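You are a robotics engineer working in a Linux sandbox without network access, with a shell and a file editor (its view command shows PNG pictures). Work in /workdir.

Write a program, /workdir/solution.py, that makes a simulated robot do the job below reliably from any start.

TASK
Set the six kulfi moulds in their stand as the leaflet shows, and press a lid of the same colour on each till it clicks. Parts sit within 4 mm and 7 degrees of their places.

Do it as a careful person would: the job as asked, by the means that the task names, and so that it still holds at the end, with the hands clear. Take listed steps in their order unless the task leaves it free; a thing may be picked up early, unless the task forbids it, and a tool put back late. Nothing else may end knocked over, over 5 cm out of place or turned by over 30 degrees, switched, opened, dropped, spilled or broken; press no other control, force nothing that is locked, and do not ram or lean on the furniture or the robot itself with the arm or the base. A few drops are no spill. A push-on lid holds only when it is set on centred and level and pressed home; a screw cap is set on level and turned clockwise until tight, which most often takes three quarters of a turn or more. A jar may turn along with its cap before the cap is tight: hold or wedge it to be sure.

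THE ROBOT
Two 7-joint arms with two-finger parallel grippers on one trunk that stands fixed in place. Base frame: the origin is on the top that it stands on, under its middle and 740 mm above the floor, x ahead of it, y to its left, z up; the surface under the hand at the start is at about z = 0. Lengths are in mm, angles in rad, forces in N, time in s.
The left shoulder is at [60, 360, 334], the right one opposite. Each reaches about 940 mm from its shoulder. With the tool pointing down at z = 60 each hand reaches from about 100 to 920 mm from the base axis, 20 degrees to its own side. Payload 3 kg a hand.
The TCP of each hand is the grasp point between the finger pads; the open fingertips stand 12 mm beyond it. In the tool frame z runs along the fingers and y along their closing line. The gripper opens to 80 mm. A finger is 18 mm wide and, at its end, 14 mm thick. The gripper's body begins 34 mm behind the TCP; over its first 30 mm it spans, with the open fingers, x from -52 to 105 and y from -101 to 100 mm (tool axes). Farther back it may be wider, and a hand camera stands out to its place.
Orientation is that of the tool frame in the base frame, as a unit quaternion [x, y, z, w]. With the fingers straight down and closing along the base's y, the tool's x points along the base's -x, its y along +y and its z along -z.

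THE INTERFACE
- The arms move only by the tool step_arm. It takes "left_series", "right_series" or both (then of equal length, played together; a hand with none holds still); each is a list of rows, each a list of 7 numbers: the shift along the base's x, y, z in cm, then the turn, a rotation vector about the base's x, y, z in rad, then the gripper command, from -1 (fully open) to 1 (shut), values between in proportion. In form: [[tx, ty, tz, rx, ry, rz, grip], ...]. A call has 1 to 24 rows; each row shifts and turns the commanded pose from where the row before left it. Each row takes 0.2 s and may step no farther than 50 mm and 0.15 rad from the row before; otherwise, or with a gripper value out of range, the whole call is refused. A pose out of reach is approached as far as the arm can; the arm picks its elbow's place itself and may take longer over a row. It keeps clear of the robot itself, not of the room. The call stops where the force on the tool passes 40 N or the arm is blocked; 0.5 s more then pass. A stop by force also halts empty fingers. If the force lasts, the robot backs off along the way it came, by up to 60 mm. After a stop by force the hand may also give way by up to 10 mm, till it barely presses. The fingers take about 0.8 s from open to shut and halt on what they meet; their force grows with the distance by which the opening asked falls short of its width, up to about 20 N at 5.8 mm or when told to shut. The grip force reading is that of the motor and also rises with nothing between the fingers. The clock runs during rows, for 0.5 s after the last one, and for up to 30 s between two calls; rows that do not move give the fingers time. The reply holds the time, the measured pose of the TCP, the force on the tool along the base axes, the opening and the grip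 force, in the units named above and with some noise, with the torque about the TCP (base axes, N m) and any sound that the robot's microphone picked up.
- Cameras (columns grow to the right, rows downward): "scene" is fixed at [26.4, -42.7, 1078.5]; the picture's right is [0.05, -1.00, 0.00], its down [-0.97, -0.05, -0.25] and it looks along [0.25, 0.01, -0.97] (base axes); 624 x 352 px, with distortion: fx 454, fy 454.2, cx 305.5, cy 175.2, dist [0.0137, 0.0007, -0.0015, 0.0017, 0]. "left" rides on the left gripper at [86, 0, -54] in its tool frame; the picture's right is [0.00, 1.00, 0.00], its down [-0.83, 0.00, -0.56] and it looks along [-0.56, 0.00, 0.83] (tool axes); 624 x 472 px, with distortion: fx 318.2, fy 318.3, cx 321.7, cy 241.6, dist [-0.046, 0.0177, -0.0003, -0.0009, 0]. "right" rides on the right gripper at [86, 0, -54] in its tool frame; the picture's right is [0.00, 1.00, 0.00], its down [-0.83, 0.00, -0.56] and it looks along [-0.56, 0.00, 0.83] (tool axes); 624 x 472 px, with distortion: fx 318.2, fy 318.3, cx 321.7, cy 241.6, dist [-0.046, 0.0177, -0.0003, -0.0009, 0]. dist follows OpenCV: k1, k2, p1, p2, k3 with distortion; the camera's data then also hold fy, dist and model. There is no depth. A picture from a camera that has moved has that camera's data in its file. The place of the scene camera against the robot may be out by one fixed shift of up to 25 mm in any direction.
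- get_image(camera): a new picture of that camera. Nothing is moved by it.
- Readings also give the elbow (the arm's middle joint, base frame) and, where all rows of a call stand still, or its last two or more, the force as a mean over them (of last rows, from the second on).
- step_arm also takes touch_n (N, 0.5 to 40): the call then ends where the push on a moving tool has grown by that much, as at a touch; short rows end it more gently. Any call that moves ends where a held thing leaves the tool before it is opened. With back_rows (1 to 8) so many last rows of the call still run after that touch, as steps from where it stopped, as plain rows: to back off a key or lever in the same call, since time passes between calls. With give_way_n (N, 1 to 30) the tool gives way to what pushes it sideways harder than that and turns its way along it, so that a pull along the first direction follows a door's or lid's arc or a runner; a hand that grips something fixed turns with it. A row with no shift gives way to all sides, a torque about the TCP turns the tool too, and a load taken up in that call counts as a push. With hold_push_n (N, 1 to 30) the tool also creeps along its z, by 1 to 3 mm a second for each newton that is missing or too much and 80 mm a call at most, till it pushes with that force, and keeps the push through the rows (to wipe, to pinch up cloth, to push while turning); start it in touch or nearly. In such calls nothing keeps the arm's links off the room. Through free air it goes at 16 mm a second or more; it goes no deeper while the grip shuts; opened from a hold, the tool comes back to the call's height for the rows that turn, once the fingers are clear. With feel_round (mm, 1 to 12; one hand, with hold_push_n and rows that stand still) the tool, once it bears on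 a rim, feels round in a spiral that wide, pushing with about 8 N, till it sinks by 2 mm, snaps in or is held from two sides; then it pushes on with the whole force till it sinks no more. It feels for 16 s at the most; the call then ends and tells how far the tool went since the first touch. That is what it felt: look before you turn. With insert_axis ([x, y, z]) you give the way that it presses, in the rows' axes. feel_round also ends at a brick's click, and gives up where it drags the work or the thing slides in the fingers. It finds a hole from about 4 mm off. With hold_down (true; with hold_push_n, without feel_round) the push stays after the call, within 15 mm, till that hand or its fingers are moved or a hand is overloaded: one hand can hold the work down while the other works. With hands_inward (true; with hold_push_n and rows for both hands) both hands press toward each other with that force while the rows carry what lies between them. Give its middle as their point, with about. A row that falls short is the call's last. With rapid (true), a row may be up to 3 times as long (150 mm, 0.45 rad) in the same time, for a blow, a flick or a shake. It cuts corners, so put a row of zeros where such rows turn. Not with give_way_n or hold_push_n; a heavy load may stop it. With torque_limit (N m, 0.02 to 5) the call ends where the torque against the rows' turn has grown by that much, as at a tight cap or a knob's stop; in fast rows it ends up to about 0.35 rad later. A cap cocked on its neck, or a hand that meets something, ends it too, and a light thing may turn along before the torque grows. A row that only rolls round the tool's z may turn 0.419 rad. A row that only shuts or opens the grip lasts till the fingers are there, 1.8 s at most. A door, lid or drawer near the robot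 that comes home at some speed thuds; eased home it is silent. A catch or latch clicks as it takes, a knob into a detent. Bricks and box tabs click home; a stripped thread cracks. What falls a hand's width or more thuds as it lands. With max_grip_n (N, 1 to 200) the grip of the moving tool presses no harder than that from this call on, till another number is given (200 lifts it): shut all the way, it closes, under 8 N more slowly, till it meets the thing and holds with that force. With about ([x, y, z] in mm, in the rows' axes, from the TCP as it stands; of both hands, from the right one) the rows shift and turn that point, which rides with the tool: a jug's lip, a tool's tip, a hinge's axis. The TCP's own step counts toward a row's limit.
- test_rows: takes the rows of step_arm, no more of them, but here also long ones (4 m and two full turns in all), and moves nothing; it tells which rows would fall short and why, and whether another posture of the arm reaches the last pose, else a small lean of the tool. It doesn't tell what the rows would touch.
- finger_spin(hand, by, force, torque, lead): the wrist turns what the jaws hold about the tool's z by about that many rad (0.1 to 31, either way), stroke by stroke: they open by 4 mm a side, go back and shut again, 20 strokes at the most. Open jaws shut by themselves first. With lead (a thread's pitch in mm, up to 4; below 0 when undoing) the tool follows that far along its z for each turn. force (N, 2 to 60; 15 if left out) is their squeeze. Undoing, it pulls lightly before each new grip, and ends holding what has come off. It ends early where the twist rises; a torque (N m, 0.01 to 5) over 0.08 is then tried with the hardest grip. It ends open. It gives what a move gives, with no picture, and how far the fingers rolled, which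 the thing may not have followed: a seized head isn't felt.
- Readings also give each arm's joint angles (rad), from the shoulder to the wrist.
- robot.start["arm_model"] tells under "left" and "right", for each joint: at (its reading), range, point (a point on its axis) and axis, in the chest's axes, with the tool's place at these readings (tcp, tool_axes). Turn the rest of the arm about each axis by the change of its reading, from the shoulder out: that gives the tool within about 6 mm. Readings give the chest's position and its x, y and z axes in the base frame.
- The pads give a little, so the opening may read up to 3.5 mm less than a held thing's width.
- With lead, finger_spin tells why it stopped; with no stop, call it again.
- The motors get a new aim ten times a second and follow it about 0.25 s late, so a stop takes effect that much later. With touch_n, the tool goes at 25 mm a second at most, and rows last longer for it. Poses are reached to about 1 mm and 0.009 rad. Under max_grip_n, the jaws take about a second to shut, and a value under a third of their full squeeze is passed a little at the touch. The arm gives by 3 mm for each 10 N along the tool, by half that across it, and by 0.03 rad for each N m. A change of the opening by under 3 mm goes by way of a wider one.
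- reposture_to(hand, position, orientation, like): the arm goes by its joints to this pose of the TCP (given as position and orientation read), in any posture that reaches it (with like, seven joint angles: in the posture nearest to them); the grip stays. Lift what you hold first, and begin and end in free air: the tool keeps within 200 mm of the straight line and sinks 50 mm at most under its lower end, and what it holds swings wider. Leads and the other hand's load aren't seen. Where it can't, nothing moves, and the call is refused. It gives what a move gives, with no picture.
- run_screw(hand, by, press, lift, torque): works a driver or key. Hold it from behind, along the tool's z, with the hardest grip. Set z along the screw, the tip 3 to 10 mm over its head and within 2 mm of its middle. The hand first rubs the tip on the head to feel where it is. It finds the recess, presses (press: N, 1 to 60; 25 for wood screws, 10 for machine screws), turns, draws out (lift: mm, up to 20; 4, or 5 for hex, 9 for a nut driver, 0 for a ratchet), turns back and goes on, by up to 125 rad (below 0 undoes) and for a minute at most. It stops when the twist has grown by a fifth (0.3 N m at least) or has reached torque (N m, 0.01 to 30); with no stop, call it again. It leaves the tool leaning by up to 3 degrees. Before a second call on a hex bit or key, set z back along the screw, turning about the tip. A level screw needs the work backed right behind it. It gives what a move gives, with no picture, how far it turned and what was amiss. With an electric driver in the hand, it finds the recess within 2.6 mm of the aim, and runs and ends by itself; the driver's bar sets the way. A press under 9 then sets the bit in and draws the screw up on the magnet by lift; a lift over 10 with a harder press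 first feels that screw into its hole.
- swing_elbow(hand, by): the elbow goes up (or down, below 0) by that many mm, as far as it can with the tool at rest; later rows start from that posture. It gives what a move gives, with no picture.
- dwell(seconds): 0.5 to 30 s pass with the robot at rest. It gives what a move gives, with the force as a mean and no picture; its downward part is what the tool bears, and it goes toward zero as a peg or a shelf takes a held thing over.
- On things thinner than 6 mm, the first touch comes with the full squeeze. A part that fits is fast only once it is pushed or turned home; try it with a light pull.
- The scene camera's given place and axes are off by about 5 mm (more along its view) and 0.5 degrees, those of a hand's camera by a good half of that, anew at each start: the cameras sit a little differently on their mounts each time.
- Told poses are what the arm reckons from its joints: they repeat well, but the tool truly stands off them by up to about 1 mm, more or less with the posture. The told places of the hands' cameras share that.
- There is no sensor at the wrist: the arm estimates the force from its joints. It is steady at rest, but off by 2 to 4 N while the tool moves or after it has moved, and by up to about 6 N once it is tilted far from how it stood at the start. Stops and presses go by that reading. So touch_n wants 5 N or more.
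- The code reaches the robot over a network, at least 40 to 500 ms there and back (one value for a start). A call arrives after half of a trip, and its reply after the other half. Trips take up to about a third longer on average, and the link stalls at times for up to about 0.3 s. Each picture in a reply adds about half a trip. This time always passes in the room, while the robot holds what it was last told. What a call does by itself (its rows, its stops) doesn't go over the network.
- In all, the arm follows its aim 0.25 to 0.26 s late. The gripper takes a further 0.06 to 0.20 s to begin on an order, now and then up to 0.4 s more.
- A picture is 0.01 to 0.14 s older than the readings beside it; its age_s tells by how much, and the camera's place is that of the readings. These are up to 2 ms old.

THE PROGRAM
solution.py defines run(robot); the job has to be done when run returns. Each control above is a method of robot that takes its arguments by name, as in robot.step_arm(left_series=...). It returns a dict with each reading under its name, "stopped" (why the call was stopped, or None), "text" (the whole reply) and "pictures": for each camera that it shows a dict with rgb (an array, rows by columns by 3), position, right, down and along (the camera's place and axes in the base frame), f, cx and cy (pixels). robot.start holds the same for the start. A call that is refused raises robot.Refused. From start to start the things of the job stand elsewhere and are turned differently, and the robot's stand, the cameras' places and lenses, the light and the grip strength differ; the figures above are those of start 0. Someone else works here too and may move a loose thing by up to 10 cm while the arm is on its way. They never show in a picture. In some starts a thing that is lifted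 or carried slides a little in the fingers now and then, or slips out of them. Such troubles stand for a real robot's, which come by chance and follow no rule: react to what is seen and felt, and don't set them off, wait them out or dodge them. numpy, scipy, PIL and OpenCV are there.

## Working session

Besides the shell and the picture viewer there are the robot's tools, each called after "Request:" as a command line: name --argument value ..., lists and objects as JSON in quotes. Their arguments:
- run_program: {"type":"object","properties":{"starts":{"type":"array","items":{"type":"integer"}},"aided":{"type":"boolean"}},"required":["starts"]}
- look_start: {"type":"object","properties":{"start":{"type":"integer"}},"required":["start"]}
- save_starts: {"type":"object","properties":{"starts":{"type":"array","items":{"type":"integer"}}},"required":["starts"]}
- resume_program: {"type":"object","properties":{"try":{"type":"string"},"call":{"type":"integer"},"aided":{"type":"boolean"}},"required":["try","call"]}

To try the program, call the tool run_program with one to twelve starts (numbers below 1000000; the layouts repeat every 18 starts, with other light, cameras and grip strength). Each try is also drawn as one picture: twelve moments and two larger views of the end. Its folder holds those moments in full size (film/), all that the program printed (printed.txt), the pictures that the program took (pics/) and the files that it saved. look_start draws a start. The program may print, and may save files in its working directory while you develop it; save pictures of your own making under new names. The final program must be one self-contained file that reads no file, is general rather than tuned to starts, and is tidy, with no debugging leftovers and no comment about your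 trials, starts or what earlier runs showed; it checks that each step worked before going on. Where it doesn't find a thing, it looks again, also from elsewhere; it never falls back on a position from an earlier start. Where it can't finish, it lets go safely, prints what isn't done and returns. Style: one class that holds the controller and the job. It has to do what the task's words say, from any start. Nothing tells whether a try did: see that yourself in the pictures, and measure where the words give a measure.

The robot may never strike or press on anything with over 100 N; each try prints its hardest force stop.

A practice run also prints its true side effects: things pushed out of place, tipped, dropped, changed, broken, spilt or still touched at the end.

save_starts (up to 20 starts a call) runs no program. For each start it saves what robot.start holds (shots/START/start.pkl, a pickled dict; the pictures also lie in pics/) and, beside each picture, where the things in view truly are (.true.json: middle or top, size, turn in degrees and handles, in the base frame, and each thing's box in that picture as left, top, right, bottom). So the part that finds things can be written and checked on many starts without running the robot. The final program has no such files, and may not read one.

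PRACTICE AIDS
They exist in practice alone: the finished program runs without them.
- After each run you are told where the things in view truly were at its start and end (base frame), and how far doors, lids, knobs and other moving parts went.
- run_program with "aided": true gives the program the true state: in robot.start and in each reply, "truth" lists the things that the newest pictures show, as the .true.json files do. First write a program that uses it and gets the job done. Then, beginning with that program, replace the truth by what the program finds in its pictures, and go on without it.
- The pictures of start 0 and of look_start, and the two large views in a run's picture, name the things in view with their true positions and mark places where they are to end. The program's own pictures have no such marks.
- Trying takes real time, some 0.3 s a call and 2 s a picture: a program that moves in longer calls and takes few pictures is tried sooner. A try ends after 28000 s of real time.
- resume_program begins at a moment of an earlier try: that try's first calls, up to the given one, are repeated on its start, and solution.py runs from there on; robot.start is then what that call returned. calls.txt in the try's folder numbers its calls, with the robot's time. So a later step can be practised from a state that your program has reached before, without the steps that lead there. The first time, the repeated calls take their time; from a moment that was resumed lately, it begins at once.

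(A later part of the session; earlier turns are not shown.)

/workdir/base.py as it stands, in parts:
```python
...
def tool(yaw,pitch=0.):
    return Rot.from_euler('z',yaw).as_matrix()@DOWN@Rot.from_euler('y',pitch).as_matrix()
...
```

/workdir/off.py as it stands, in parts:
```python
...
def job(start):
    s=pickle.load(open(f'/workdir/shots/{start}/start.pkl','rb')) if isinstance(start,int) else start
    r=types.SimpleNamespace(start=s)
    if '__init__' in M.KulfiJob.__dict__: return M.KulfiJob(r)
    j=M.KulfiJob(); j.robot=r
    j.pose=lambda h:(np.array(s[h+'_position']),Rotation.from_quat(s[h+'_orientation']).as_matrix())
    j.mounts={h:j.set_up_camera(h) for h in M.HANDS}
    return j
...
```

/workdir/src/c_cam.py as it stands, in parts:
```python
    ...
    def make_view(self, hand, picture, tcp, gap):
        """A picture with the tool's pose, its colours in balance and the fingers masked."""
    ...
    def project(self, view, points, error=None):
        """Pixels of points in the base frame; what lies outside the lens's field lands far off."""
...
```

View /workdir/v/a.png

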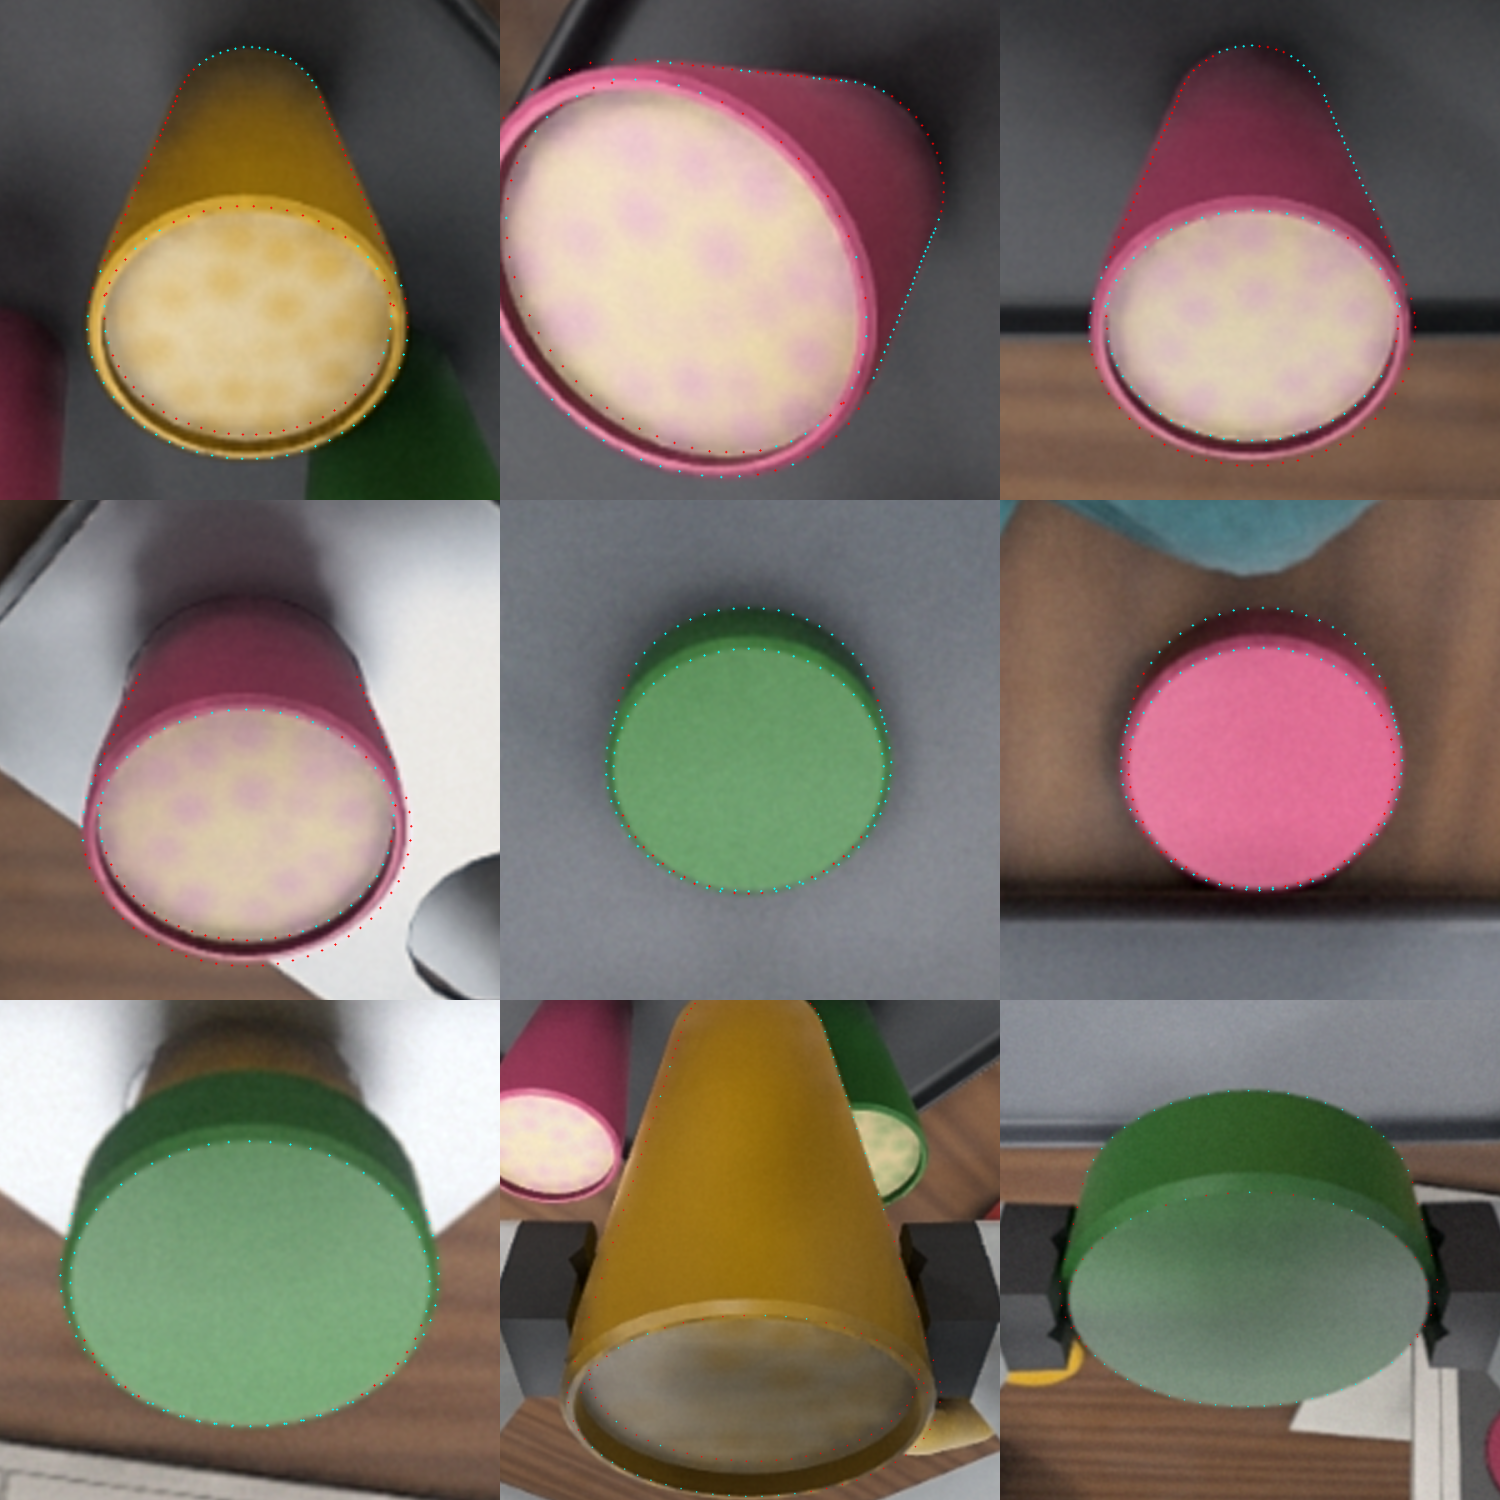

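```bash
cd /workdir && ls -la . src && cat src/a_head.py src/c_cam.py
```

```text
.:
total 88
drwxr-xr-x  8 agent agent 4096 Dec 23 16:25 .
drwxr-xr-x 22 root  root  4096 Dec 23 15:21 ..
-rw-r--r--  1 agent agent 2313 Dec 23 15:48 base.py
-rw-r--r--  1 agent agent  293 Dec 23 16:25 err0.pkl
-rw-r--r--  1 agent agent 1289 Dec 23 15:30 geo.py
-rw-r--r--  1 agent agent 1003 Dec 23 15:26 lay.py
-rw-r--r--  1 agent agent  637 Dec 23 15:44 mont.py
-rw-r--r--  1 agent agent 2025 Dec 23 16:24 off.py
drwxr-xr-x  2 agent agent 4096 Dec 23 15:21 pics
drwxr-xr-x 15 agent agent 4096 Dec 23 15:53 runs
drwxr-xr-x 20 agent agent 4096 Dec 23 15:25 shots
-rw-r--r--  1 agent agent 3074 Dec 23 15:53 solution.py
drwxr-xr-x  2 agent agent 4096 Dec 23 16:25 src
drwxr-xr-x  3 agent agent 4096 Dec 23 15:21 start0
-rw-r--r--  1 agent agent 1075 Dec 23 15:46 t1.py
-rw-r--r--  1 agent agent 1349 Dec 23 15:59 t2.py
-rw-r--r--  1 agent agent  801 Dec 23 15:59 t3.py
-rw-r--r--  1 agent agent  289 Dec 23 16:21 t4.py
-rw-r--r--  1 agent agent  679 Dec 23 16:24 t5.py
-rw-r--r--  1 agent agent 1234 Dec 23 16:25 t6.py
drwxr-xr-x  2 agent agent 4096 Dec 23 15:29 v

src:
total 28
drwxr-xr-x 2 agent agent  4096 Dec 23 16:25 .
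drwxr-xr-x 8 agent agent  4096 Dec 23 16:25 ..
-rw-r--r-- 1 agent agent  1108 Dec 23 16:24 a_head.py
-rw-r--r-- 1 agent agent 16035 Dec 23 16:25 c_cam.py
"""Set six kulfi moulds in their stand as the leaflet shows and press their lids on."""
import itertools
from types import SimpleNamespace as Record

import cv2
import numpy as np
from scipy import ndimage
from scipy.optimize import least_squares
from scipy.spatial.transform import Rotation

HANDS = ("left", "right")
UP = np.array([0.0, 0.0, 1.0])

# The set, in mm. A part's origin is the middle of its top, and its z runs up its axis.
HUES = {"yellow": 44.0, "green": 118.0, "pink": 340.0}
STAND_HALF, STAND_TOP, PLATE = (112.0, 74.0), 46.0, 2.0
HOLE_RADIUS = 20.7
HOLES = [(u, v) for v in (36.0, -36.0) for u in (72.0, 0.0, -72.0)]
PROFILE = {"mould": ((22.0, 0.0), (22.5, -1.0), (15.0, -78.0)),
           "lid": ((24.0, 0.0), (25.5, -1.5), (25.5, -16.5))}
HEIGHT = {"mould": 78.0, "lid": 16.5}
RADIUS = {"mould": 22.5, "lid": 25.5}
MOUTH, FILLING = (20.8, 0.0), (20.5, -4.0)
SEATED_RIM, SEATED_LID = 85.0, 90.5
TRAY_HALF, TRAY_FLOOR, TRAY_RIM = (125.0, 90.0), 4.0, 13.0
TABLE = (100.0, 740.0, -700.0, 700.0)


class KulfiJob:
    """The controller of both arms, their cameras, and the job itself."""

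    # ------------------------------------------------------------------ cameras

    def set_up_camera(self, hand):
        """Take a hand camera's mount and white balance from the start's picture."""
        picture = self.robot.start["pictures"][hand]
        tcp, tool = self.pose(hand)
        axes = np.array([picture["right"], picture["down"], picture["along"]], float)
        rgb = np.asarray(picture["rgb"], np.float32).reshape(-1, 3)[::7]
        rgb = rgb[(rgb.max(1) < 245) & (rgb.min(1) > 50)]
        gain = np.ones(3, np.float32)
        for spread in (0.3, 0.15):
            shown = rgb * gain
            grey = rgb[np.ptp(shown, axis=1) < spread * shown.max(1)]
            if len(grey) > 200:
                gain = 1 / np.median(grey / grey.mean(1, keepdims=True), axis=0)
        return Record(place=tool.T @ (picture["position"] - tcp), gain=gain, error=np.zeros(6),
                      axes=Rotation.from_matrix(axes @ tool).as_matrix())

    def make_view(self, hand, picture, tcp, gap):
        """A picture with the tool's pose, its colours in balance and the fingers masked."""
        mount = self.mounts[hand]
        axes = np.array([picture["right"], picture["down"], picture["along"]], float)
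        raw = np.asarray(picture["rgb"], np.float32) / 255
        clipped = np.clip((raw.min(2, keepdims=True) - 0.85) / 0.13, 0, 1)
        rgb = raw * (mount.gain * (1 - clipped) + clipped)
        red, green, blue = np.moveaxis(rgb, 2, 0)
        view = Record(hand=hand, tcp=np.array(tcp, float), lens=picture, rgb=rgb,
                      tool=Rotation.from_matrix(axes.T @ mount.axes).as_matrix(),
                      tones=np.dstack([(red + green + blue) / 3, red - green, green - blue]),
                      clear=np.ones(rgb.shape[:2], np.uint8))
        for side in (1, -1):
            corners = [(x * wide, side * (gap / 2 + y), z) for x in (-1, 1)
                       for wide, y, z in ((10, -2, 13), (10, 16, 13), (10, -2, -9), (14, 2, -40), (14, 32, -40))]
            self.blank(view, view.clear, view.tcp + np.array(corners) @ view.tool.T)
        return view

    def eye(self, view, error=None):
        """The camera's place and its axes (as rows) for a view."""
        mount = self.mounts[view.hand]
        error = mount.error if error is None else error
        tool = view.tool @ Rotation.from_rotvec(error[3:]).as_matrix()
        return view.tcp + view.tool @ (mount.place + error[:3]), mount.axes @ tool.T

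    def project(self, view, points, error=None):
        """Pixels of points in the base frame; what lies outside the lens's field lands far off."""
        origin, axes = self.eye(view, error)
        x, y, depth = np.moveaxis((np.asarray(points, float) - origin) @ axes.T, -1, 0)
        depth = np.maximum(depth, np.hypot(x, y) / 6 + 1e-6)
        x, y = x / depth, y / depth
        lens = view.lens
        k1, k2, p1, p2, k3 = lens.get("dist", np.zeros(5))
        r2 = np.minimum(x * x + y * y, 2.0)
        scale = 1 + r2 * (k1 + r2 * (k2 + r2 * k3))
        u = x * scale + 2 * p1 * x * y + p2 * (r2 + 2 * x * x)
        v = y * scale + 2 * p2 * x * y + p1 * (r2 + 2 * y * y)
        return np.stack([lens["f"] * u + lens["cx"], lens.get("fy", lens["f"]) * v + lens["cy"]], -1)

    def blank(self, view, mask, points):
        """Clear the outline of a convex body in a picture's mask."""
        hull = cv2.convexHull(self.project(view, points).astype(np.float32))
        cv2.fillConvexPoly(mask, np.round(hull).astype(np.int32), 0)

    @staticmethod
    def sample(image, pixels):
        """The image at pixel places given in an array of one or two dimensions; 0 outside it."""
        places = np.asarray(pixels, np.float32)
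        grid = places if places.ndim == 3 else places[None]
        values = cv2.remap(image, grid[..., 0], grid[..., 1], cv2.INTER_LINEAR)
        return values if places.ndim == 3 else values[0]

    @staticmethod
    def hue_and_saturation(rgb):
        hsv = cv2.cvtColor(np.asarray(rgb, np.float32).reshape(1, -1, 3), cv2.COLOR_RGB2HSV)
        hsv = hsv.reshape(np.shape(rgb))
        return hsv[..., 0], hsv[..., 1]

    # ------------------------------------------------------------------ edge models

    @staticmethod
    def turn(yaw):
        c, s = np.cos(yaw), np.sin(yaw)
        return np.array([[c, -s, 0.0], [s, c, 0.0], [0.0, 0.0, 1.0]])

    @staticmethod
    def ring(radius, z, count=60):
        """Points of a level circle, and its outward directions."""
        angle = np.arange(count) * 2 * np.pi / count
        outward = np.stack([np.cos(angle), np.sin(angle), np.zeros(count)], 1)
        return radius * outward + z * UP, outward

    @staticmethod
    def rectangle(half, z, corner=3.0, step=5.0):
        """Points along the sides of a level rectangle, and its outward directions."""
        points, outward = [], []
        for k, sign in itertools.product((0, 1), (1, -1)):
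            normal, along = sign * np.eye(3)[k], np.eye(3)[1 - k]
            span = half[1 - k] - corner
            for t in np.linspace(-span, span, int(2 * span / step)):
                points.append(half[k] * normal + t * along + z * UP)
                outward.append(normal)
        return np.array(points), np.array(outward)

    def stand_edges(self, eye=None):
        """The top plate's edges with their tangents; its lower edges too where the eye sees them."""
        circle, outward = self.ring(HOLE_RADIUS, 0, 32)
        pieces = [self.rectangle(STAND_HALF, 0)] + [(circle + (u, v, 0), -outward) for u, v in HOLES]
        points, outward = (np.vstack(column) for column in zip(*pieces))
        if eye is not None:
            shown = np.sum(outward * (eye - points), 1) > 0.2 * eye[2]
            points, outward = np.vstack([points, points[shown] - PLATE * UP]), np.vstack([outward, outward[shown]])
        return points, np.cross(UP, outward)

    def tray_edges(self, eye=None):
        points, outward = self.rectangle(TRAY_HALF, 0, corner=18.0)
        return points, np.cross(UP, outward)

    def part_edges(self, kind, eye, lowest=-np.inf):
        """A part's outline and the edge of its top face, as seen from the eye in the part's frame."""
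        profile = PROFILE[kind]
        rings = [self.ring(radius, z) for radius, z in profile]
        outward = rings[0][1]
        around = np.cross(UP, outward)
        facing = [np.full(len(outward), eye[2])]
        for (r0, z0), (r1, z1), (points, _) in zip(profile, profile[1:], rings):
            facing.append(np.sum(((z0 - z1) * outward + (r1 - r0) * UP) * (eye - points), 1))
        facing.append(np.full(len(outward), profile[-1][1] - eye[2]))
        pieces = []
        for k, (points, _) in enumerate(rings):
            shown = (facing[k] > 0) != (facing[k + 1] > 0)
            if kind == "lid" and k == 0:
                shown |= facing[0] > 0
            pieces.append((points[shown], around[shown]))
        wall, (top, foot) = facing[2], (rings[1][0], rings[2][0])
        for i in np.flatnonzero((wall > 0) != np.roll(wall > 0, -1)):
            j = (i + 1) % len(wall)
            share = wall[i] / (wall[i] - wall[j])
            a, b = (ends[i] + share * (ends[j] - ends[i]) for ends in (top, foot))
            steps = np.arange(2.0, np.linalg.norm(b - a) - 1, 3.0)[:, None]
            along = (b - a) / np.linalg.norm(b - a)
            pieces.append((a + steps * along, np.tile(along, (len(steps), 1))))
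        if kind == "mould" and eye[2] > 0:
            mouth, filling = self.ring(*MOUTH)[0], self.ring(*FILLING)[0]
            far = np.sum(outward * (eye - mouth), 1) < 0
            pieces.append((np.where(far[:, None], filling, mouth), around))
        points, tangents = (np.vstack(column) for column in zip(*pieces))
        return points[points[:, 2] > lowest], tangents[points[:, 2] > lowest]

    # ------------------------------------------------------------------ finding and fitting models

    def edge_lines(self, view, points, tangents, reach):
        """The strength of colour edges along lines across a model's edges."""
        pixels = self.project(view, points)
        along = self.project(view, points + 0.1 * tangents) - pixels
        along /= np.linalg.norm(along, axis=1, keepdims=True) + 1e-9
        normals = along[:, ::-1] * (1, -1)
        offsets = np.arange(-np.ceil(reach) - 3, np.ceil(reach) + 3.1, 0.25)
        lines = pixels[:, None] + offsets[:, None] * normals[:, None]
        tones = sum(self.sample(view.tones, lines + shift * along[:, None]) for shift in (-1, 0, 1)) / 3
        slope = ndimage.gaussian_filter1d(tones, 2.0, axis=1, order=1, mode="nearest") * 4
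        strength = np.linalg.norm(slope, axis=2)
        clear = ndimage.minimum_filter1d(self.sample(view.clear, lines), 17, axis=1) > 0
        return Record(pixels=pixels, normals=normals, offsets=offsets, strength=strength * clear, clear=clear)

    @staticmethod
    def nearest_edges(lines, expected, window):
        """For each line the offset of the best edge near the expected one, and how far to trust it."""
        strength, rows = lines.strength, np.arange(len(expected))
        peak = (strength > np.roll(strength, 1, 1)) & (strength >= np.roll(strength, -1, 1))
        peak[:, [0, -1]] = False
        score = peak * strength * np.exp(-0.5 * ((lines.offsets - expected[:, None]) / window) ** 2)
        best = np.clip(score.argmax(1), 1, strength.shape[1] - 2)
        a, b, c = (strength[rows, best + k] for k in (-1, 0, 1))
        found = lines.offsets[best] + 0.25 * np.clip(0.5 * (c - a) / (2 * b - a - c + 1e-9), -1, 1)
        trust = b * b / (b * b + 0.02 ** 2) * (np.abs(found - expected) < 2.5 * window) * (score.max(1) > 0)
        return found, trust

    def fit(self, view, edges, place, guess, span):
        """Fit an edge model's pose: search a grid within span of the guess, then refine.

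        place(values) gives the model's origin and axes, edges(eye) its edges in its own frame.
        """
        guess, span = np.array(guess, float), np.array(span, float)
        values = guess.copy()
        for stage in range(4):
            origin, axes = place(values)
            local, tangents = edges(axes.T @ (self.eye(view)[0] - origin))
            pixels = self.project(view, origin + local @ axes.T)
            moved = [place(values + step) for step in np.diag(span) * 0.01]
            motion = np.stack([(self.project(view, o + local @ a.T) - pixels) * 100 for o, a in moved], 2)
            reach = min(np.abs(motion).sum(2).max(), 40.0) if stage == 0 else 3.0
            lines = self.edge_lines(view, origin + local @ axes.T, tangents @ axes.T, reach)
            seen = lines.clear[:, len(lines.offsets) // 2]
            if seen.sum() < 12:
                return Record(values=guess, support=0.0, seen=0.0, place=place(guess))
            jacobian = np.einsum("ni,nik->nk", lines.normals, motion)
            change = self.grid_search(lines, jacobian, seen) if stage == 0 else np.zeros(len(span))
            for window in ((1.5, 1.0) if stage < 2 else (1.0, 0.7)):
                found, trust = self.nearest_edges(lines, jacobian @ change, window)
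                for _ in range(3):
                    weight = trust / (1 + ((found - jacobian @ change) / (0.5 * window)) ** 2)
                    weighted = jacobian.T * weight
                    change = np.linalg.solve(weighted @ jacobian + np.eye(len(span)),
                                             weighted @ found - (values - guess) / span)
            values = values + change * span
        close = trust * (np.abs(found - jacobian @ change) < 1.0)
        return Record(values=values, place=place(values), support=close[seen].mean(), seen=seen.mean(),
                      local=local, normals=lines.normals, weight=weight,
                      pixels=lines.pixels + found[:, None] * lines.normals)

    @staticmethod
    def grid_search(lines, jacobian, seen):
        """The change, within plus or minus one for each value, that puts most of a model on edges."""
        sway = np.sqrt(np.mean(jacobian[seen] ** 2, 0))
        step = max(0.7, (np.prod(2 * sway + 1) / 6000) ** (1 / len(sway)))
        axes = [np.linspace(-1, 1, 2 * int(round(s / step)) + 1) if s > step / 2 else [0.0] for s in sway]
        grid = np.array(list(itertools.product(*axes)))
        votes = ndimage.gaussian_filter1d(lines.strength / (lines.strength + 0.03), 2 * step, axis=1)
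        index = np.round((grid @ jacobian.T - lines.offsets[0]) * 4).astype(int)
        score = votes[np.arange(len(votes)), np.clip(index, 0, votes.shape[1] - 1)].mean(1)
        return grid[np.argmax(score * (1 - 0.02 * np.sum(grid ** 2, 1)))]

    def top_view(self, view, z, step):
        """The directions of a picture's edges, laid out on the level plane at height z."""
        origin = self.eye(view)[0]
        reach = 1.6 * (origin[2] - z) + 60
        x = np.arange(max(origin[0] - reach, TABLE[0]), min(origin[0] + reach, TABLE[1]), step)
        y = np.arange(max(origin[1] - reach, TABLE[2]), min(origin[1] + reach, TABLE[3]), step)
        points = np.stack(np.broadcast_arrays(x[:, None], y[None], z), -1)
        pixels = self.project(view, points)
        blur = max(0.3, 0.4 * step * view.lens["f"] / (origin[2] - z))
        tones = cv2.GaussianBlur(self.sample(cv2.GaussianBlur(view.tones, (0, 0), blur), pixels), (0, 0), 0.7)
        clear = cv2.erode(self.sample(view.clear, pixels), np.ones((5, 5), np.uint8))
        dx, dy = np.gradient(tones, axis=(0, 1))
        energy = np.sum(dx * dx + dy * dy, 2)
        scale = clear / (energy + 0.025 ** 2)
        return Record(x=x, y=y, step=step, field=(np.sum(dx * dx - dy * dy, 2) * scale, np.sum(2 * dx * dy, 2) * scale))

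    @staticmethod
    def match(top, points, tangents):
        """How well level edges fit a top view, for every place of their origin."""
        half = int(np.abs(points[:, :2]).max() / top.step) + 2
        rows, columns = (np.round(points[:, :2] / top.step).astype(int) + half).T
        pattern = (tangents[:, 1] ** 2 - tangents[:, 0] ** 2, -2 * tangents[:, 0] * tangents[:, 1])
        score = 0
        for field, weights in zip(top.field, pattern):
            kernel = np.zeros((2 * half + 1,) * 2, np.float32)
            np.add.at(kernel, (rows, columns), weights / len(points))
            score = score + cv2.filter2D(field.astype(np.float32), -1, kernel, borderType=cv2.BORDER_CONSTANT)
        return score

    def level_place(self, values):
        """The pose of something level, from its x, y, z and yaw."""
        return np.array(values[:3]), self.turn(values[3])

    def find_level(self, view, edges, z):
        """Search a whole picture for a level model that looks the same after half a turn."""
        top, (points, tangents) = self.top_view(view, z, 3.0), edges()
        peaks = []
        for yaw in np.radians(np.arange(0, 180, 2.5)):
            score = self.match(top, points @ self.turn(yaw).T, tangents @ self.turn(yaw).T)
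            i, j = np.unravel_index(score.argmax(), score.shape)
            peaks.append((score[i, j], top.x[i], top.y[j], z, yaw))
        return self.fit(view, edges, self.level_place, max(peaks)[1:], (5, 5, 3, 0.03))

    def adjust_mount(self, hand, fits):
        """Find the camera's true seat from views of the stand at several turns of the wrist."""
        def misfit(values):
            origin, axes = self.level_place((*values[:2], STAND_TOP, values[2]))
            errors = [np.sqrt(fit.weight) * np.sum(fit.normals * (
                self.project(view, origin + fit.local @ axes.T, values[3:]) - fit.pixels), 1) for view, fit in fits]
            return np.concatenate(errors + [values[3:] / (5.0, 5.0, 5.0, 0.006, 0.006, 0.002)])

        x, y, _, yaw = fits[0][1].values
        best = least_squares(misfit, [x, y, yaw, *self.mounts[hand].error],
                             x_scale=[1, 1, 0.01, 1, 1, 1, 0.003, 0.003, 0.003])
        self.mounts[hand].error = best.x[3:]
        return best.x[:3], np.sqrt(np.mean(best.fun ** 2))
```

```bash
cd /workdir && cat off.py base.py t6.py; nproc; ls runs
```

```text
import pickle,glob,types,numpy as np,cv2,time
from scipy.spatial.transform import Rotation
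np.set_printoptions(precision=2,suppress=True,linewidth=200)
src=''.join(open(f).read() for f in sorted(glob.glob('/workdir/src/*.py')))
M=types.ModuleType('sol'); exec(compile(src,'sol','exec'),M.__dict__); open('/tmp/sol.py','w').write(src)
def job(start):
    s=pickle.load(open(f'/workdir/shots/{start}/start.pkl','rb')) if isinstance(start,int) else start
    r=types.SimpleNamespace(start=s)
    if '__init__' in M.KulfiJob.__dict__: return M.KulfiJob(r)
    j=M.KulfiJob(); j.robot=r
    j.pose=lambda h:(np.array(s[h+'_position']),Rotation.from_quat(s[h+'_orientation']).as_matrix())
    j.mounts={h:j.set_up_camera(h) for h in M.HANDS}
    return j
def survey(i):
    j=job(i); D=pickle.load(open(glob.glob(f'/workdir/runs/*_start{i}/survey.pkl')[0],'rb'))
    V={k:j.make_view(d['hand'],d['pic'],d['pose'][0],80) for k,d in D.items()}
    T={}
    for d in D.values():
        for t in d['truth']: T[(t['name'],round(t['centre'][0]/8),round(t['centre'][1]/8))]=t
    return j,V,list(T.values()),D
def draw(j,view,fits,k=2,crop=None):
    im=cv2.resize((np.clip(view.rgb,0,1)*255).astype(np.uint8),None,fx=k,fy=k,interpolation=cv2.INTER_CUBIC)
    for f in fits:
        if not hasattr(f,'local'): continue
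        o,a=f.place
        for p,w in zip(j.project(view,o+f.local@a.T),f.weight):
            cv2.circle(im,tuple(np.round((p+.5)*k-.5).astype(int)),1,(0,255,255) if w>.3 else (255,0,0),-1)
    if crop is not None:
        c=((crop[0]+.5)*k).astype(int); r=crop[1]*k; im=np.pad(im,((r,r),(r,r),(0,0))); im=im[c[1]:c[1]+2*r,c[0]:c[0]+2*r]
    return im[...,::-1]
def calib(j,V,st):
    out={}
    for h in M.HANDS:
        g=list(st)
        for it in range(3):
            fits=[(V[k],j.fit(V[k],j.stand_edges,j.level_place,g,(6,6,4,.03) if it==0 else (2,2,1,.01))) for k in V if k.startswith(h[0].upper()+'c')]
            p,res=j.adjust_mount(h,fits); g=[*p[:2],46,p[2]]
        out[h]=(p,res,fits)
    return out
import numpy as np, cv2, pickle, json
from scipy.spatial.transform import Rotation as Rot
DOWN=np.diag([-1.,1,-1])
def tool(yaw,pitch=0.):
    return Rot.from_euler('z',yaw).as_matrix()@DOWN@Rot.from_euler('y',pitch).as_matrix()
class B:
    def __init__(s,robot):
        s.r=robot; s.last=robot.start; s.g={'left':-1,'right':-1}; s.n=0
    def pose(s,h):
        return np.array(s.last[h+'_position'],float),Rot.from_quat(s.last[h+'_orientation']).as_matrix()
    def rows(s,h,p,R,step=45,g=None,frm=None):
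        p0,R0=frm or s.pose(h); d=np.array(p,float)-p0; rv=Rot.from_matrix(R@R0.T).as_rotvec()
        n=max(1,int(np.ceil(max(np.linalg.norm(d)/step,np.linalg.norm(rv)/0.14))))
        if g is not None: s.g[h]=g
        return [[*(d/n/10),*(rv/n),s.g[h]]]*n
    def go(s,h,p,R,step=45,g=None,**k):
        rows=s.rows(h,p,R,step,g)
        for i in range(0,len(rows),24):
            s.last=s.r.step_arm(**{h+'_series':[list(map(float,r)) for r in rows[i:i+24]]},**k)
            if s.last['stopped']: print('STOP',s.last['stopped']); break
        return s.last
    def grip(s,h,g,n=1,**k):
        s.g[h]=g
        s.last=s.r.step_arm(**{h+'_series':[[0,0,0,0,0,0,g]]*n},**k); return s.last
    def pic(s,c,name):
        r=s.r.get_image(camera=c); p=r['pictures'][c]
        pickle.dump(r,open(f'{name}.pkl','wb'))
        cv2.imwrite(f'{name}.png',p['rgb'][...,::-1]); return r
    def show(s,h,tag=''):
        r=s.last
        print(tag,r['time_s'],r[h+'_position'],'F',r[h+'_force'],'T',r[h+'_ft_torque'],'gap',r[h+'_finger_gap'],r[h+'_finger_force'],'stop',r['stopped'],{k:v for k,v in r.items() if not k.startswith(('left_','right_','chest','time','text','truth','pictures','stopped')) and 'joints allow' not in k})
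    def truth(s,near,c='scene',name='t'):
        r=s.pic(c,name)
        for t in r['truth']:
            if 'kulfi' in t['name'] or 'lid' in t['name']:
                if np.hypot(t['centre'][0]-near[0],t['centre'][1]-near[1])<45: print('    ',{k:v for k,v in t.items() if k!='box'})
    def both(s,L,Rr):
        a=s.rows('left',*L); c=s.rows('right',*Rr); n=max(len(a),len(c))
        f=lambda r:[[float(x)*len(r)/n for x in r[0][:6]]+[r[0][6]]]*n
        s.last=s.r.step_arm(left_series=f(a),right_series=f(c))
        if s.last['stopped']: print('STOP',s.last['stopped'])
from off import *
j,V,T,D=survey(0)
calib(j,V,[319,2,46,np.radians(47)])
pickle.dump({h:j.mounts[h].error for h in M.HANDS},open('err0.pkl','wb'))
def V4(n,h,gap):
    r=pickle.load(open(f'runs/004_start0/{n}.pkl','rb')); p=r['pictures'][h]
    v=j.make_view(h,p,[0,0,0],gap); m=j.mounts[h]
    tcp=p['position']-v.tool@m.place
    return j.make_view(h,p,tcp,gap),r['truth']
ims=[]
for n,h,gap,kind,c in [('a0','left',64,'mould',(318,275,82)),('a0','left',64,'mould',(319,196,82)),('a2','left',64,'mould',(401,275,82)),('f1','left',64,'mould',(295,-75,85)),('g0','right',70,'lid',(365,-253,20.5)),('g1','right',70,'lid',(364,-434,16.5)),('m0','right',70,'lid',(395,30,90.5)),('c0','left',44,'mould',(318,276,188)),('i0','right',50,'lid',(365,-252,133))]:
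    v,_=V4(n,h,gap)
    f=j.fit(v,lambda e:j.part_edges(kind,e,-37 if c[2]==85 else -12 if c[2]==90.5 else -99),lambda p:(np.array(p),np.eye(3)),c,(3,3,3))
    print(n,kind,f.values-c,round(f.support,2),round(f.seen,2))
    k=3 if n[0] not in 'ci' else 2
    ims.append(cv2.resize(draw(j,v,[f],4,(j.project(v,np.array(c)-[0,0,10 if kind=='lid' else 25]),225//k)),(500,500),interpolation=cv2.INTER_AREA))
cv2.imwrite('v/a.png',np.vstack([np.hstack(ims[i:i+3]) for i in (0,3,6)]))
2
002_start3
003_start0
004_start0
005_start0
005_start1
005_start2
005_start3
005_start4
005_start5
005_start6
005_start7
005_start8
006_start0
```

```bash
cd /workdir && python t6.py && cat solution.py | sed -n 45,100p; ls runs/004_start0 | head -80 | tr '\n' ' '
```

```text
a0 mould [-0.37 -0.8   1.68] 0.63 1.0
a0 mould [-2.04  0.24  2.6 ] 0.71 1.0
a2 mould [-1.35  0.24  3.39] 0.61 1.0
f1 mould [-0.6  -0.41  1.68] 0.65 1.0
g0 lid [ 0.67 -0.32  0.04] 0.86 1.0
g1 lid [-1.96  0.2   0.46] 0.81 1.0
m0 lid [ 0.23 -0.07  0.55] 0.93 1.0
c0 mould [ 0.1   0.82 -0.9 ] 0.58 0.7
i0 lid [-0.21 -0.29  0.84] 0.86 0.58
    def tr():
        r=b.pic(h,'t')
        return [(t['centre'],t['tilt']) for t in r['truth'] if 'mould' in t['name'] and np.hypot(*(np.array(t['centre'][:2])-c))<20]
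    for d in [(0,1),(0,-1),(0,2),(0,-2),(0,3),(0,-3),(0,0),(1,0),(-1,0),(1.7,0),(-1.7,0),(2.5,0),(-2.5,0),(3.2,0),(-3.2,0)]:
        p=c+d
        b.go(h,[*p,104],R,step=10); b.go(h,[*p,101.5],R,step=10); p0=b.pose(h)[0]
        b.last=robot.step_arm(right_series=[[0,0,-0.1,0,0,0,1]]*10,touch_n=7)
        print(d,np.round(p0[:2]-c,1),'->',np.round(b.pose(h)[0]-[*c,0],1),b.last['right_force'],bool(b.last['stopped']),b.last.get('heard'),tr())
        b.go(h,[*p,104],R,step=10)
a0.pkl a0.png a1.pkl a1.png a2.pkl a2.png b0.pkl b0.png b1.pkl b1.png b2.pkl b2.png c0.pkl c0.png c1.pkl c1.png c2.pkl c2.png calls.txt d0.pkl d0.png d1.pkl d1.png d2.pkl d2.png e0.pkl e0.png e1.pkl e1.png e2.pkl e2.png f0.pkl f0.png f1.pkl f1.png f2.pkl f2.png film film.png g0.pkl g0.png g1.pkl g1.png g2.pkl g2.png h0.pkl h0.png h1.pkl h1.png h2.pkl h2.png i0.pkl i0.png i1.pkl i1.png i2.pkl i2.png j0.pkl j0.png j1.pkl j1.png j2.pkl j2.png k0.pkl k0.png k1.pkl k1.png k2.pkl k2.png l0.pkl l0.png l1.pkl l1.png l2.pkl l2.png m0.pkl m0.png m1.pkl m1.png m2.pkl 
```

View /workdir/v/a.png

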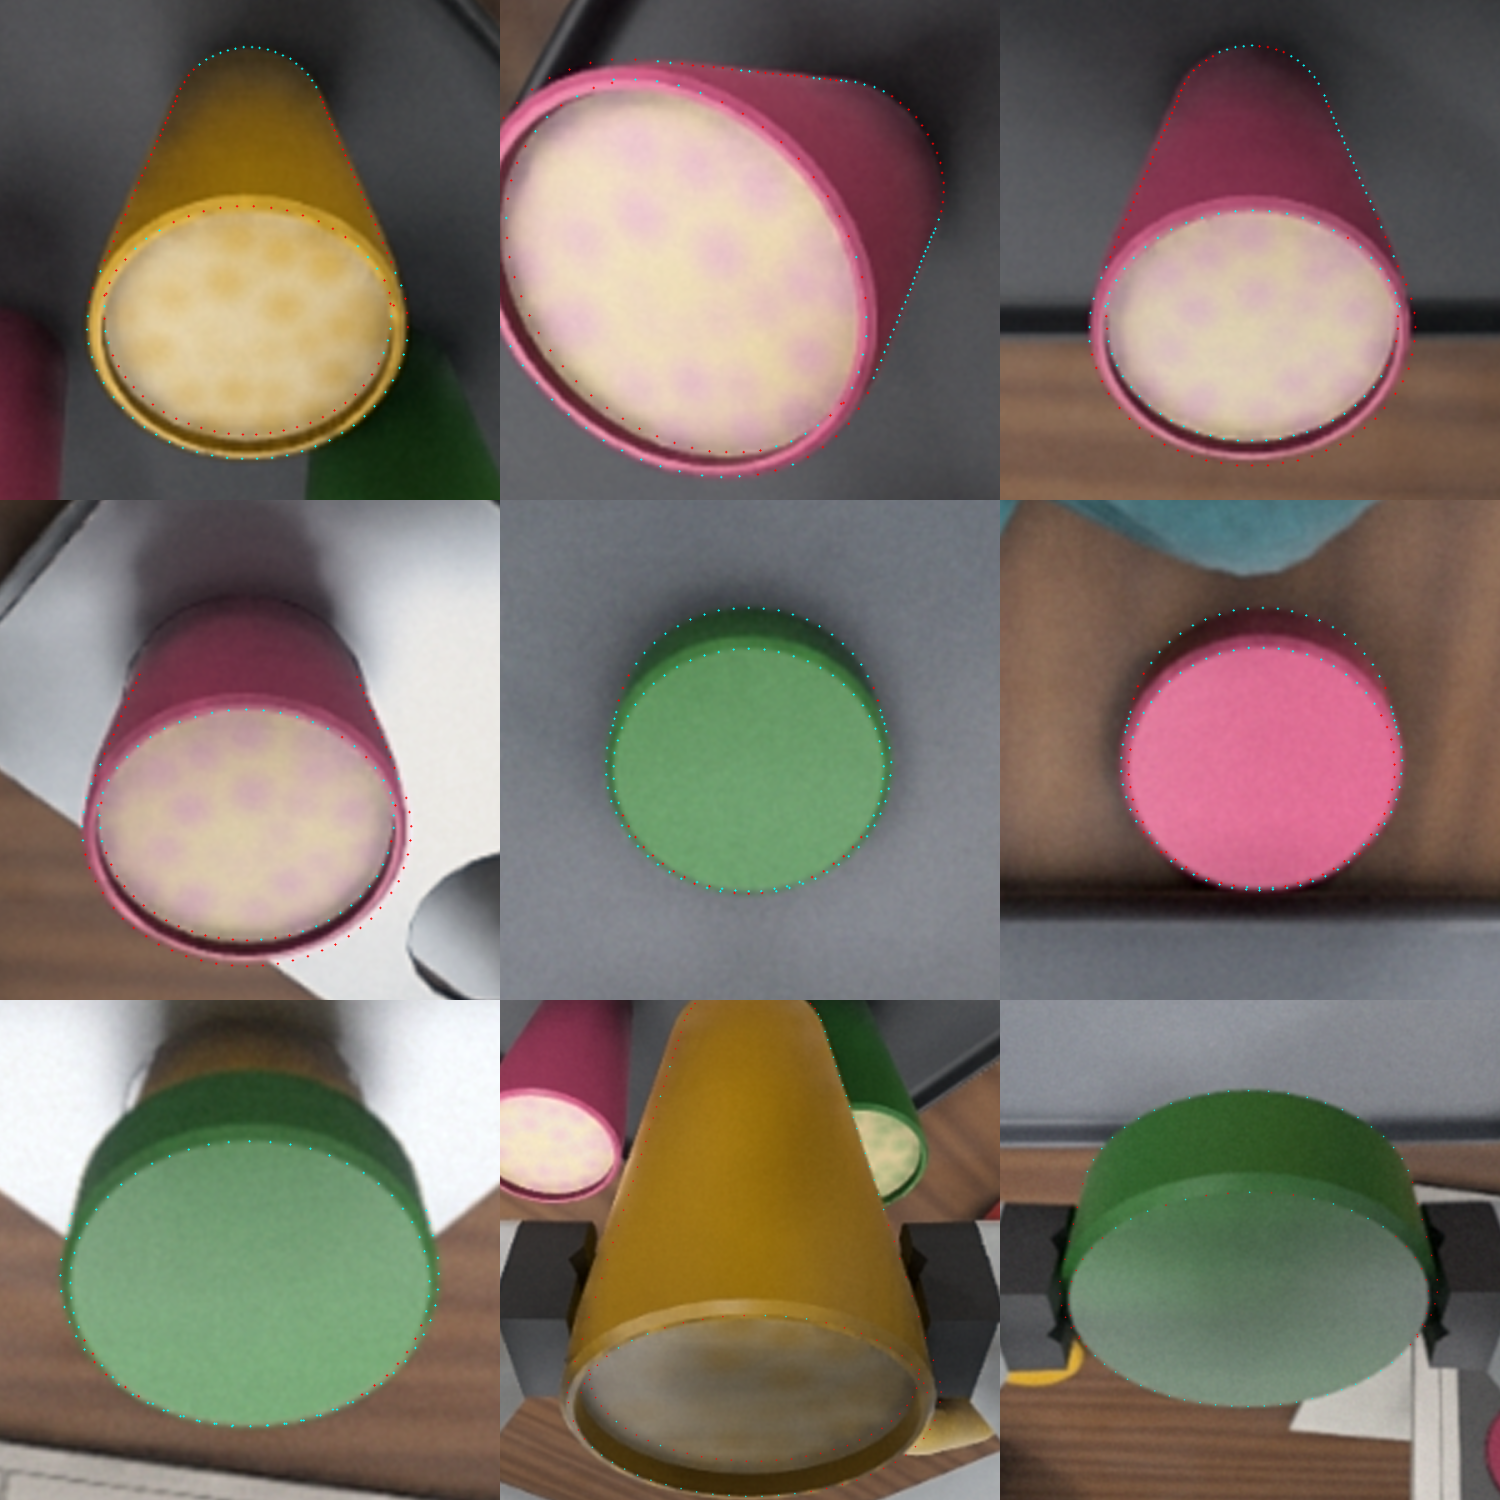

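```bash
cd /workdir && cat > t7.py <<'E'
from off import *
j=job(0)
for h,e in pickle.load(open('err0.pkl','rb')).items(): j.mounts[h].error=e
def V4(n,h,gap):
    r=pickle.load(open(f'runs/004_start0/{n}.pkl','rb')); p=r['pictures'][h]
    v=j.make_view(h,p,[0,0,0],gap); m=j.mounts[h]
    tcp=p['position']-v.tool@m.place
    return j.make_view(h,p,tcp,gap),r['truth']
if __name__=='__main__':
  ims=[]
  for n,h,gap in [('a0','left',64),('c0','left',44),('c1','left',44),('c2','left',44),('b1','left',44),('e1','left',44)]:
    v,T=V4(n,h,gap)
    t=min([t for t in T if 'mould' in t['name']],key=lambda t:np.hypot(*(np.array(t['centre'][:2])-v.tcp[:2])))
    print(n,v.tcp,{k:t[k] for k in t if k!='box'})
    c=np.array(t['centre'])+[0,0,39]
    p=j.project(v,c).astype(int)
    if n in('c0','c1','e1'):
        im=cv2.resize(v.rgb[p[1]-90:p[1]+70,p[0]-110:p[0]+110],None,fx=5,fy=5,interpolation=cv2.INTER_CUBIC)
        ims.append((np.clip(im,0,1)**.7*255).astype(np.uint8)[...,::-1])
  cv2.imwrite('v/a.png',np.vstack(ims[:2]))
E
python t7.py
```

```text
a0 [318.25 275.06 150.59] {'name': 'yellow kulfi mould', 'centre': [318.0, 275.0, 43.0], 'size': [45.0, 45.0, 78.0], 'yaw': 90.0, 'tilt': 0, 'foot_top_z': [4.0, 82.0]}
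c0 [317.84 275.18 174.89] {'name': 'yellow kulfi mould', 'centre': [318.0, 276.0, 148.0], 'size': [45.0, 45.0, 78.0], 'yaw': 90.0, 'tilt': 0, 'foot_top_z': [109.0, 188.0]}
c1 [318.52 195.62 174.92] {'name': 'pink kulfi mould', 'centre': [318.0, 196.0, 148.0], 'size': [45.0, 45.0, 78.0], 'yaw': 90.0, 'tilt': 1, 'foot_top_z': [109.0, 187.0]}
c2 [400.18 274.38 174.06] {'name': 'pink kulfi mould', 'centre': [400.0, 275.0, 147.0], 'size': [45.0, 45.0, 78.0], 'yaw': 89.0, 'tilt': 0, 'foot_top_z': [108.0, 186.0]}
b1 [319.31 195.35  69.71] {'name': 'pink kulfi mould', 'centre': [319.0, 196.0, 43.0], 'size': [45.0, 45.0, 78.0], 'yaw': 90.0, 'tilt': 0, 'foot_top_z': [4.0, 82.0]}
e1 [295.94 -75.98  72.86] {'name': 'pink kulfi mould', 'centre': [295.0, -75.0, 46.0], 'size': [45.0, 45.0, 78.0], 'yaw': 90.0, 'tilt': 0, 'foot_top_z': [7.0, 85.0]}
```

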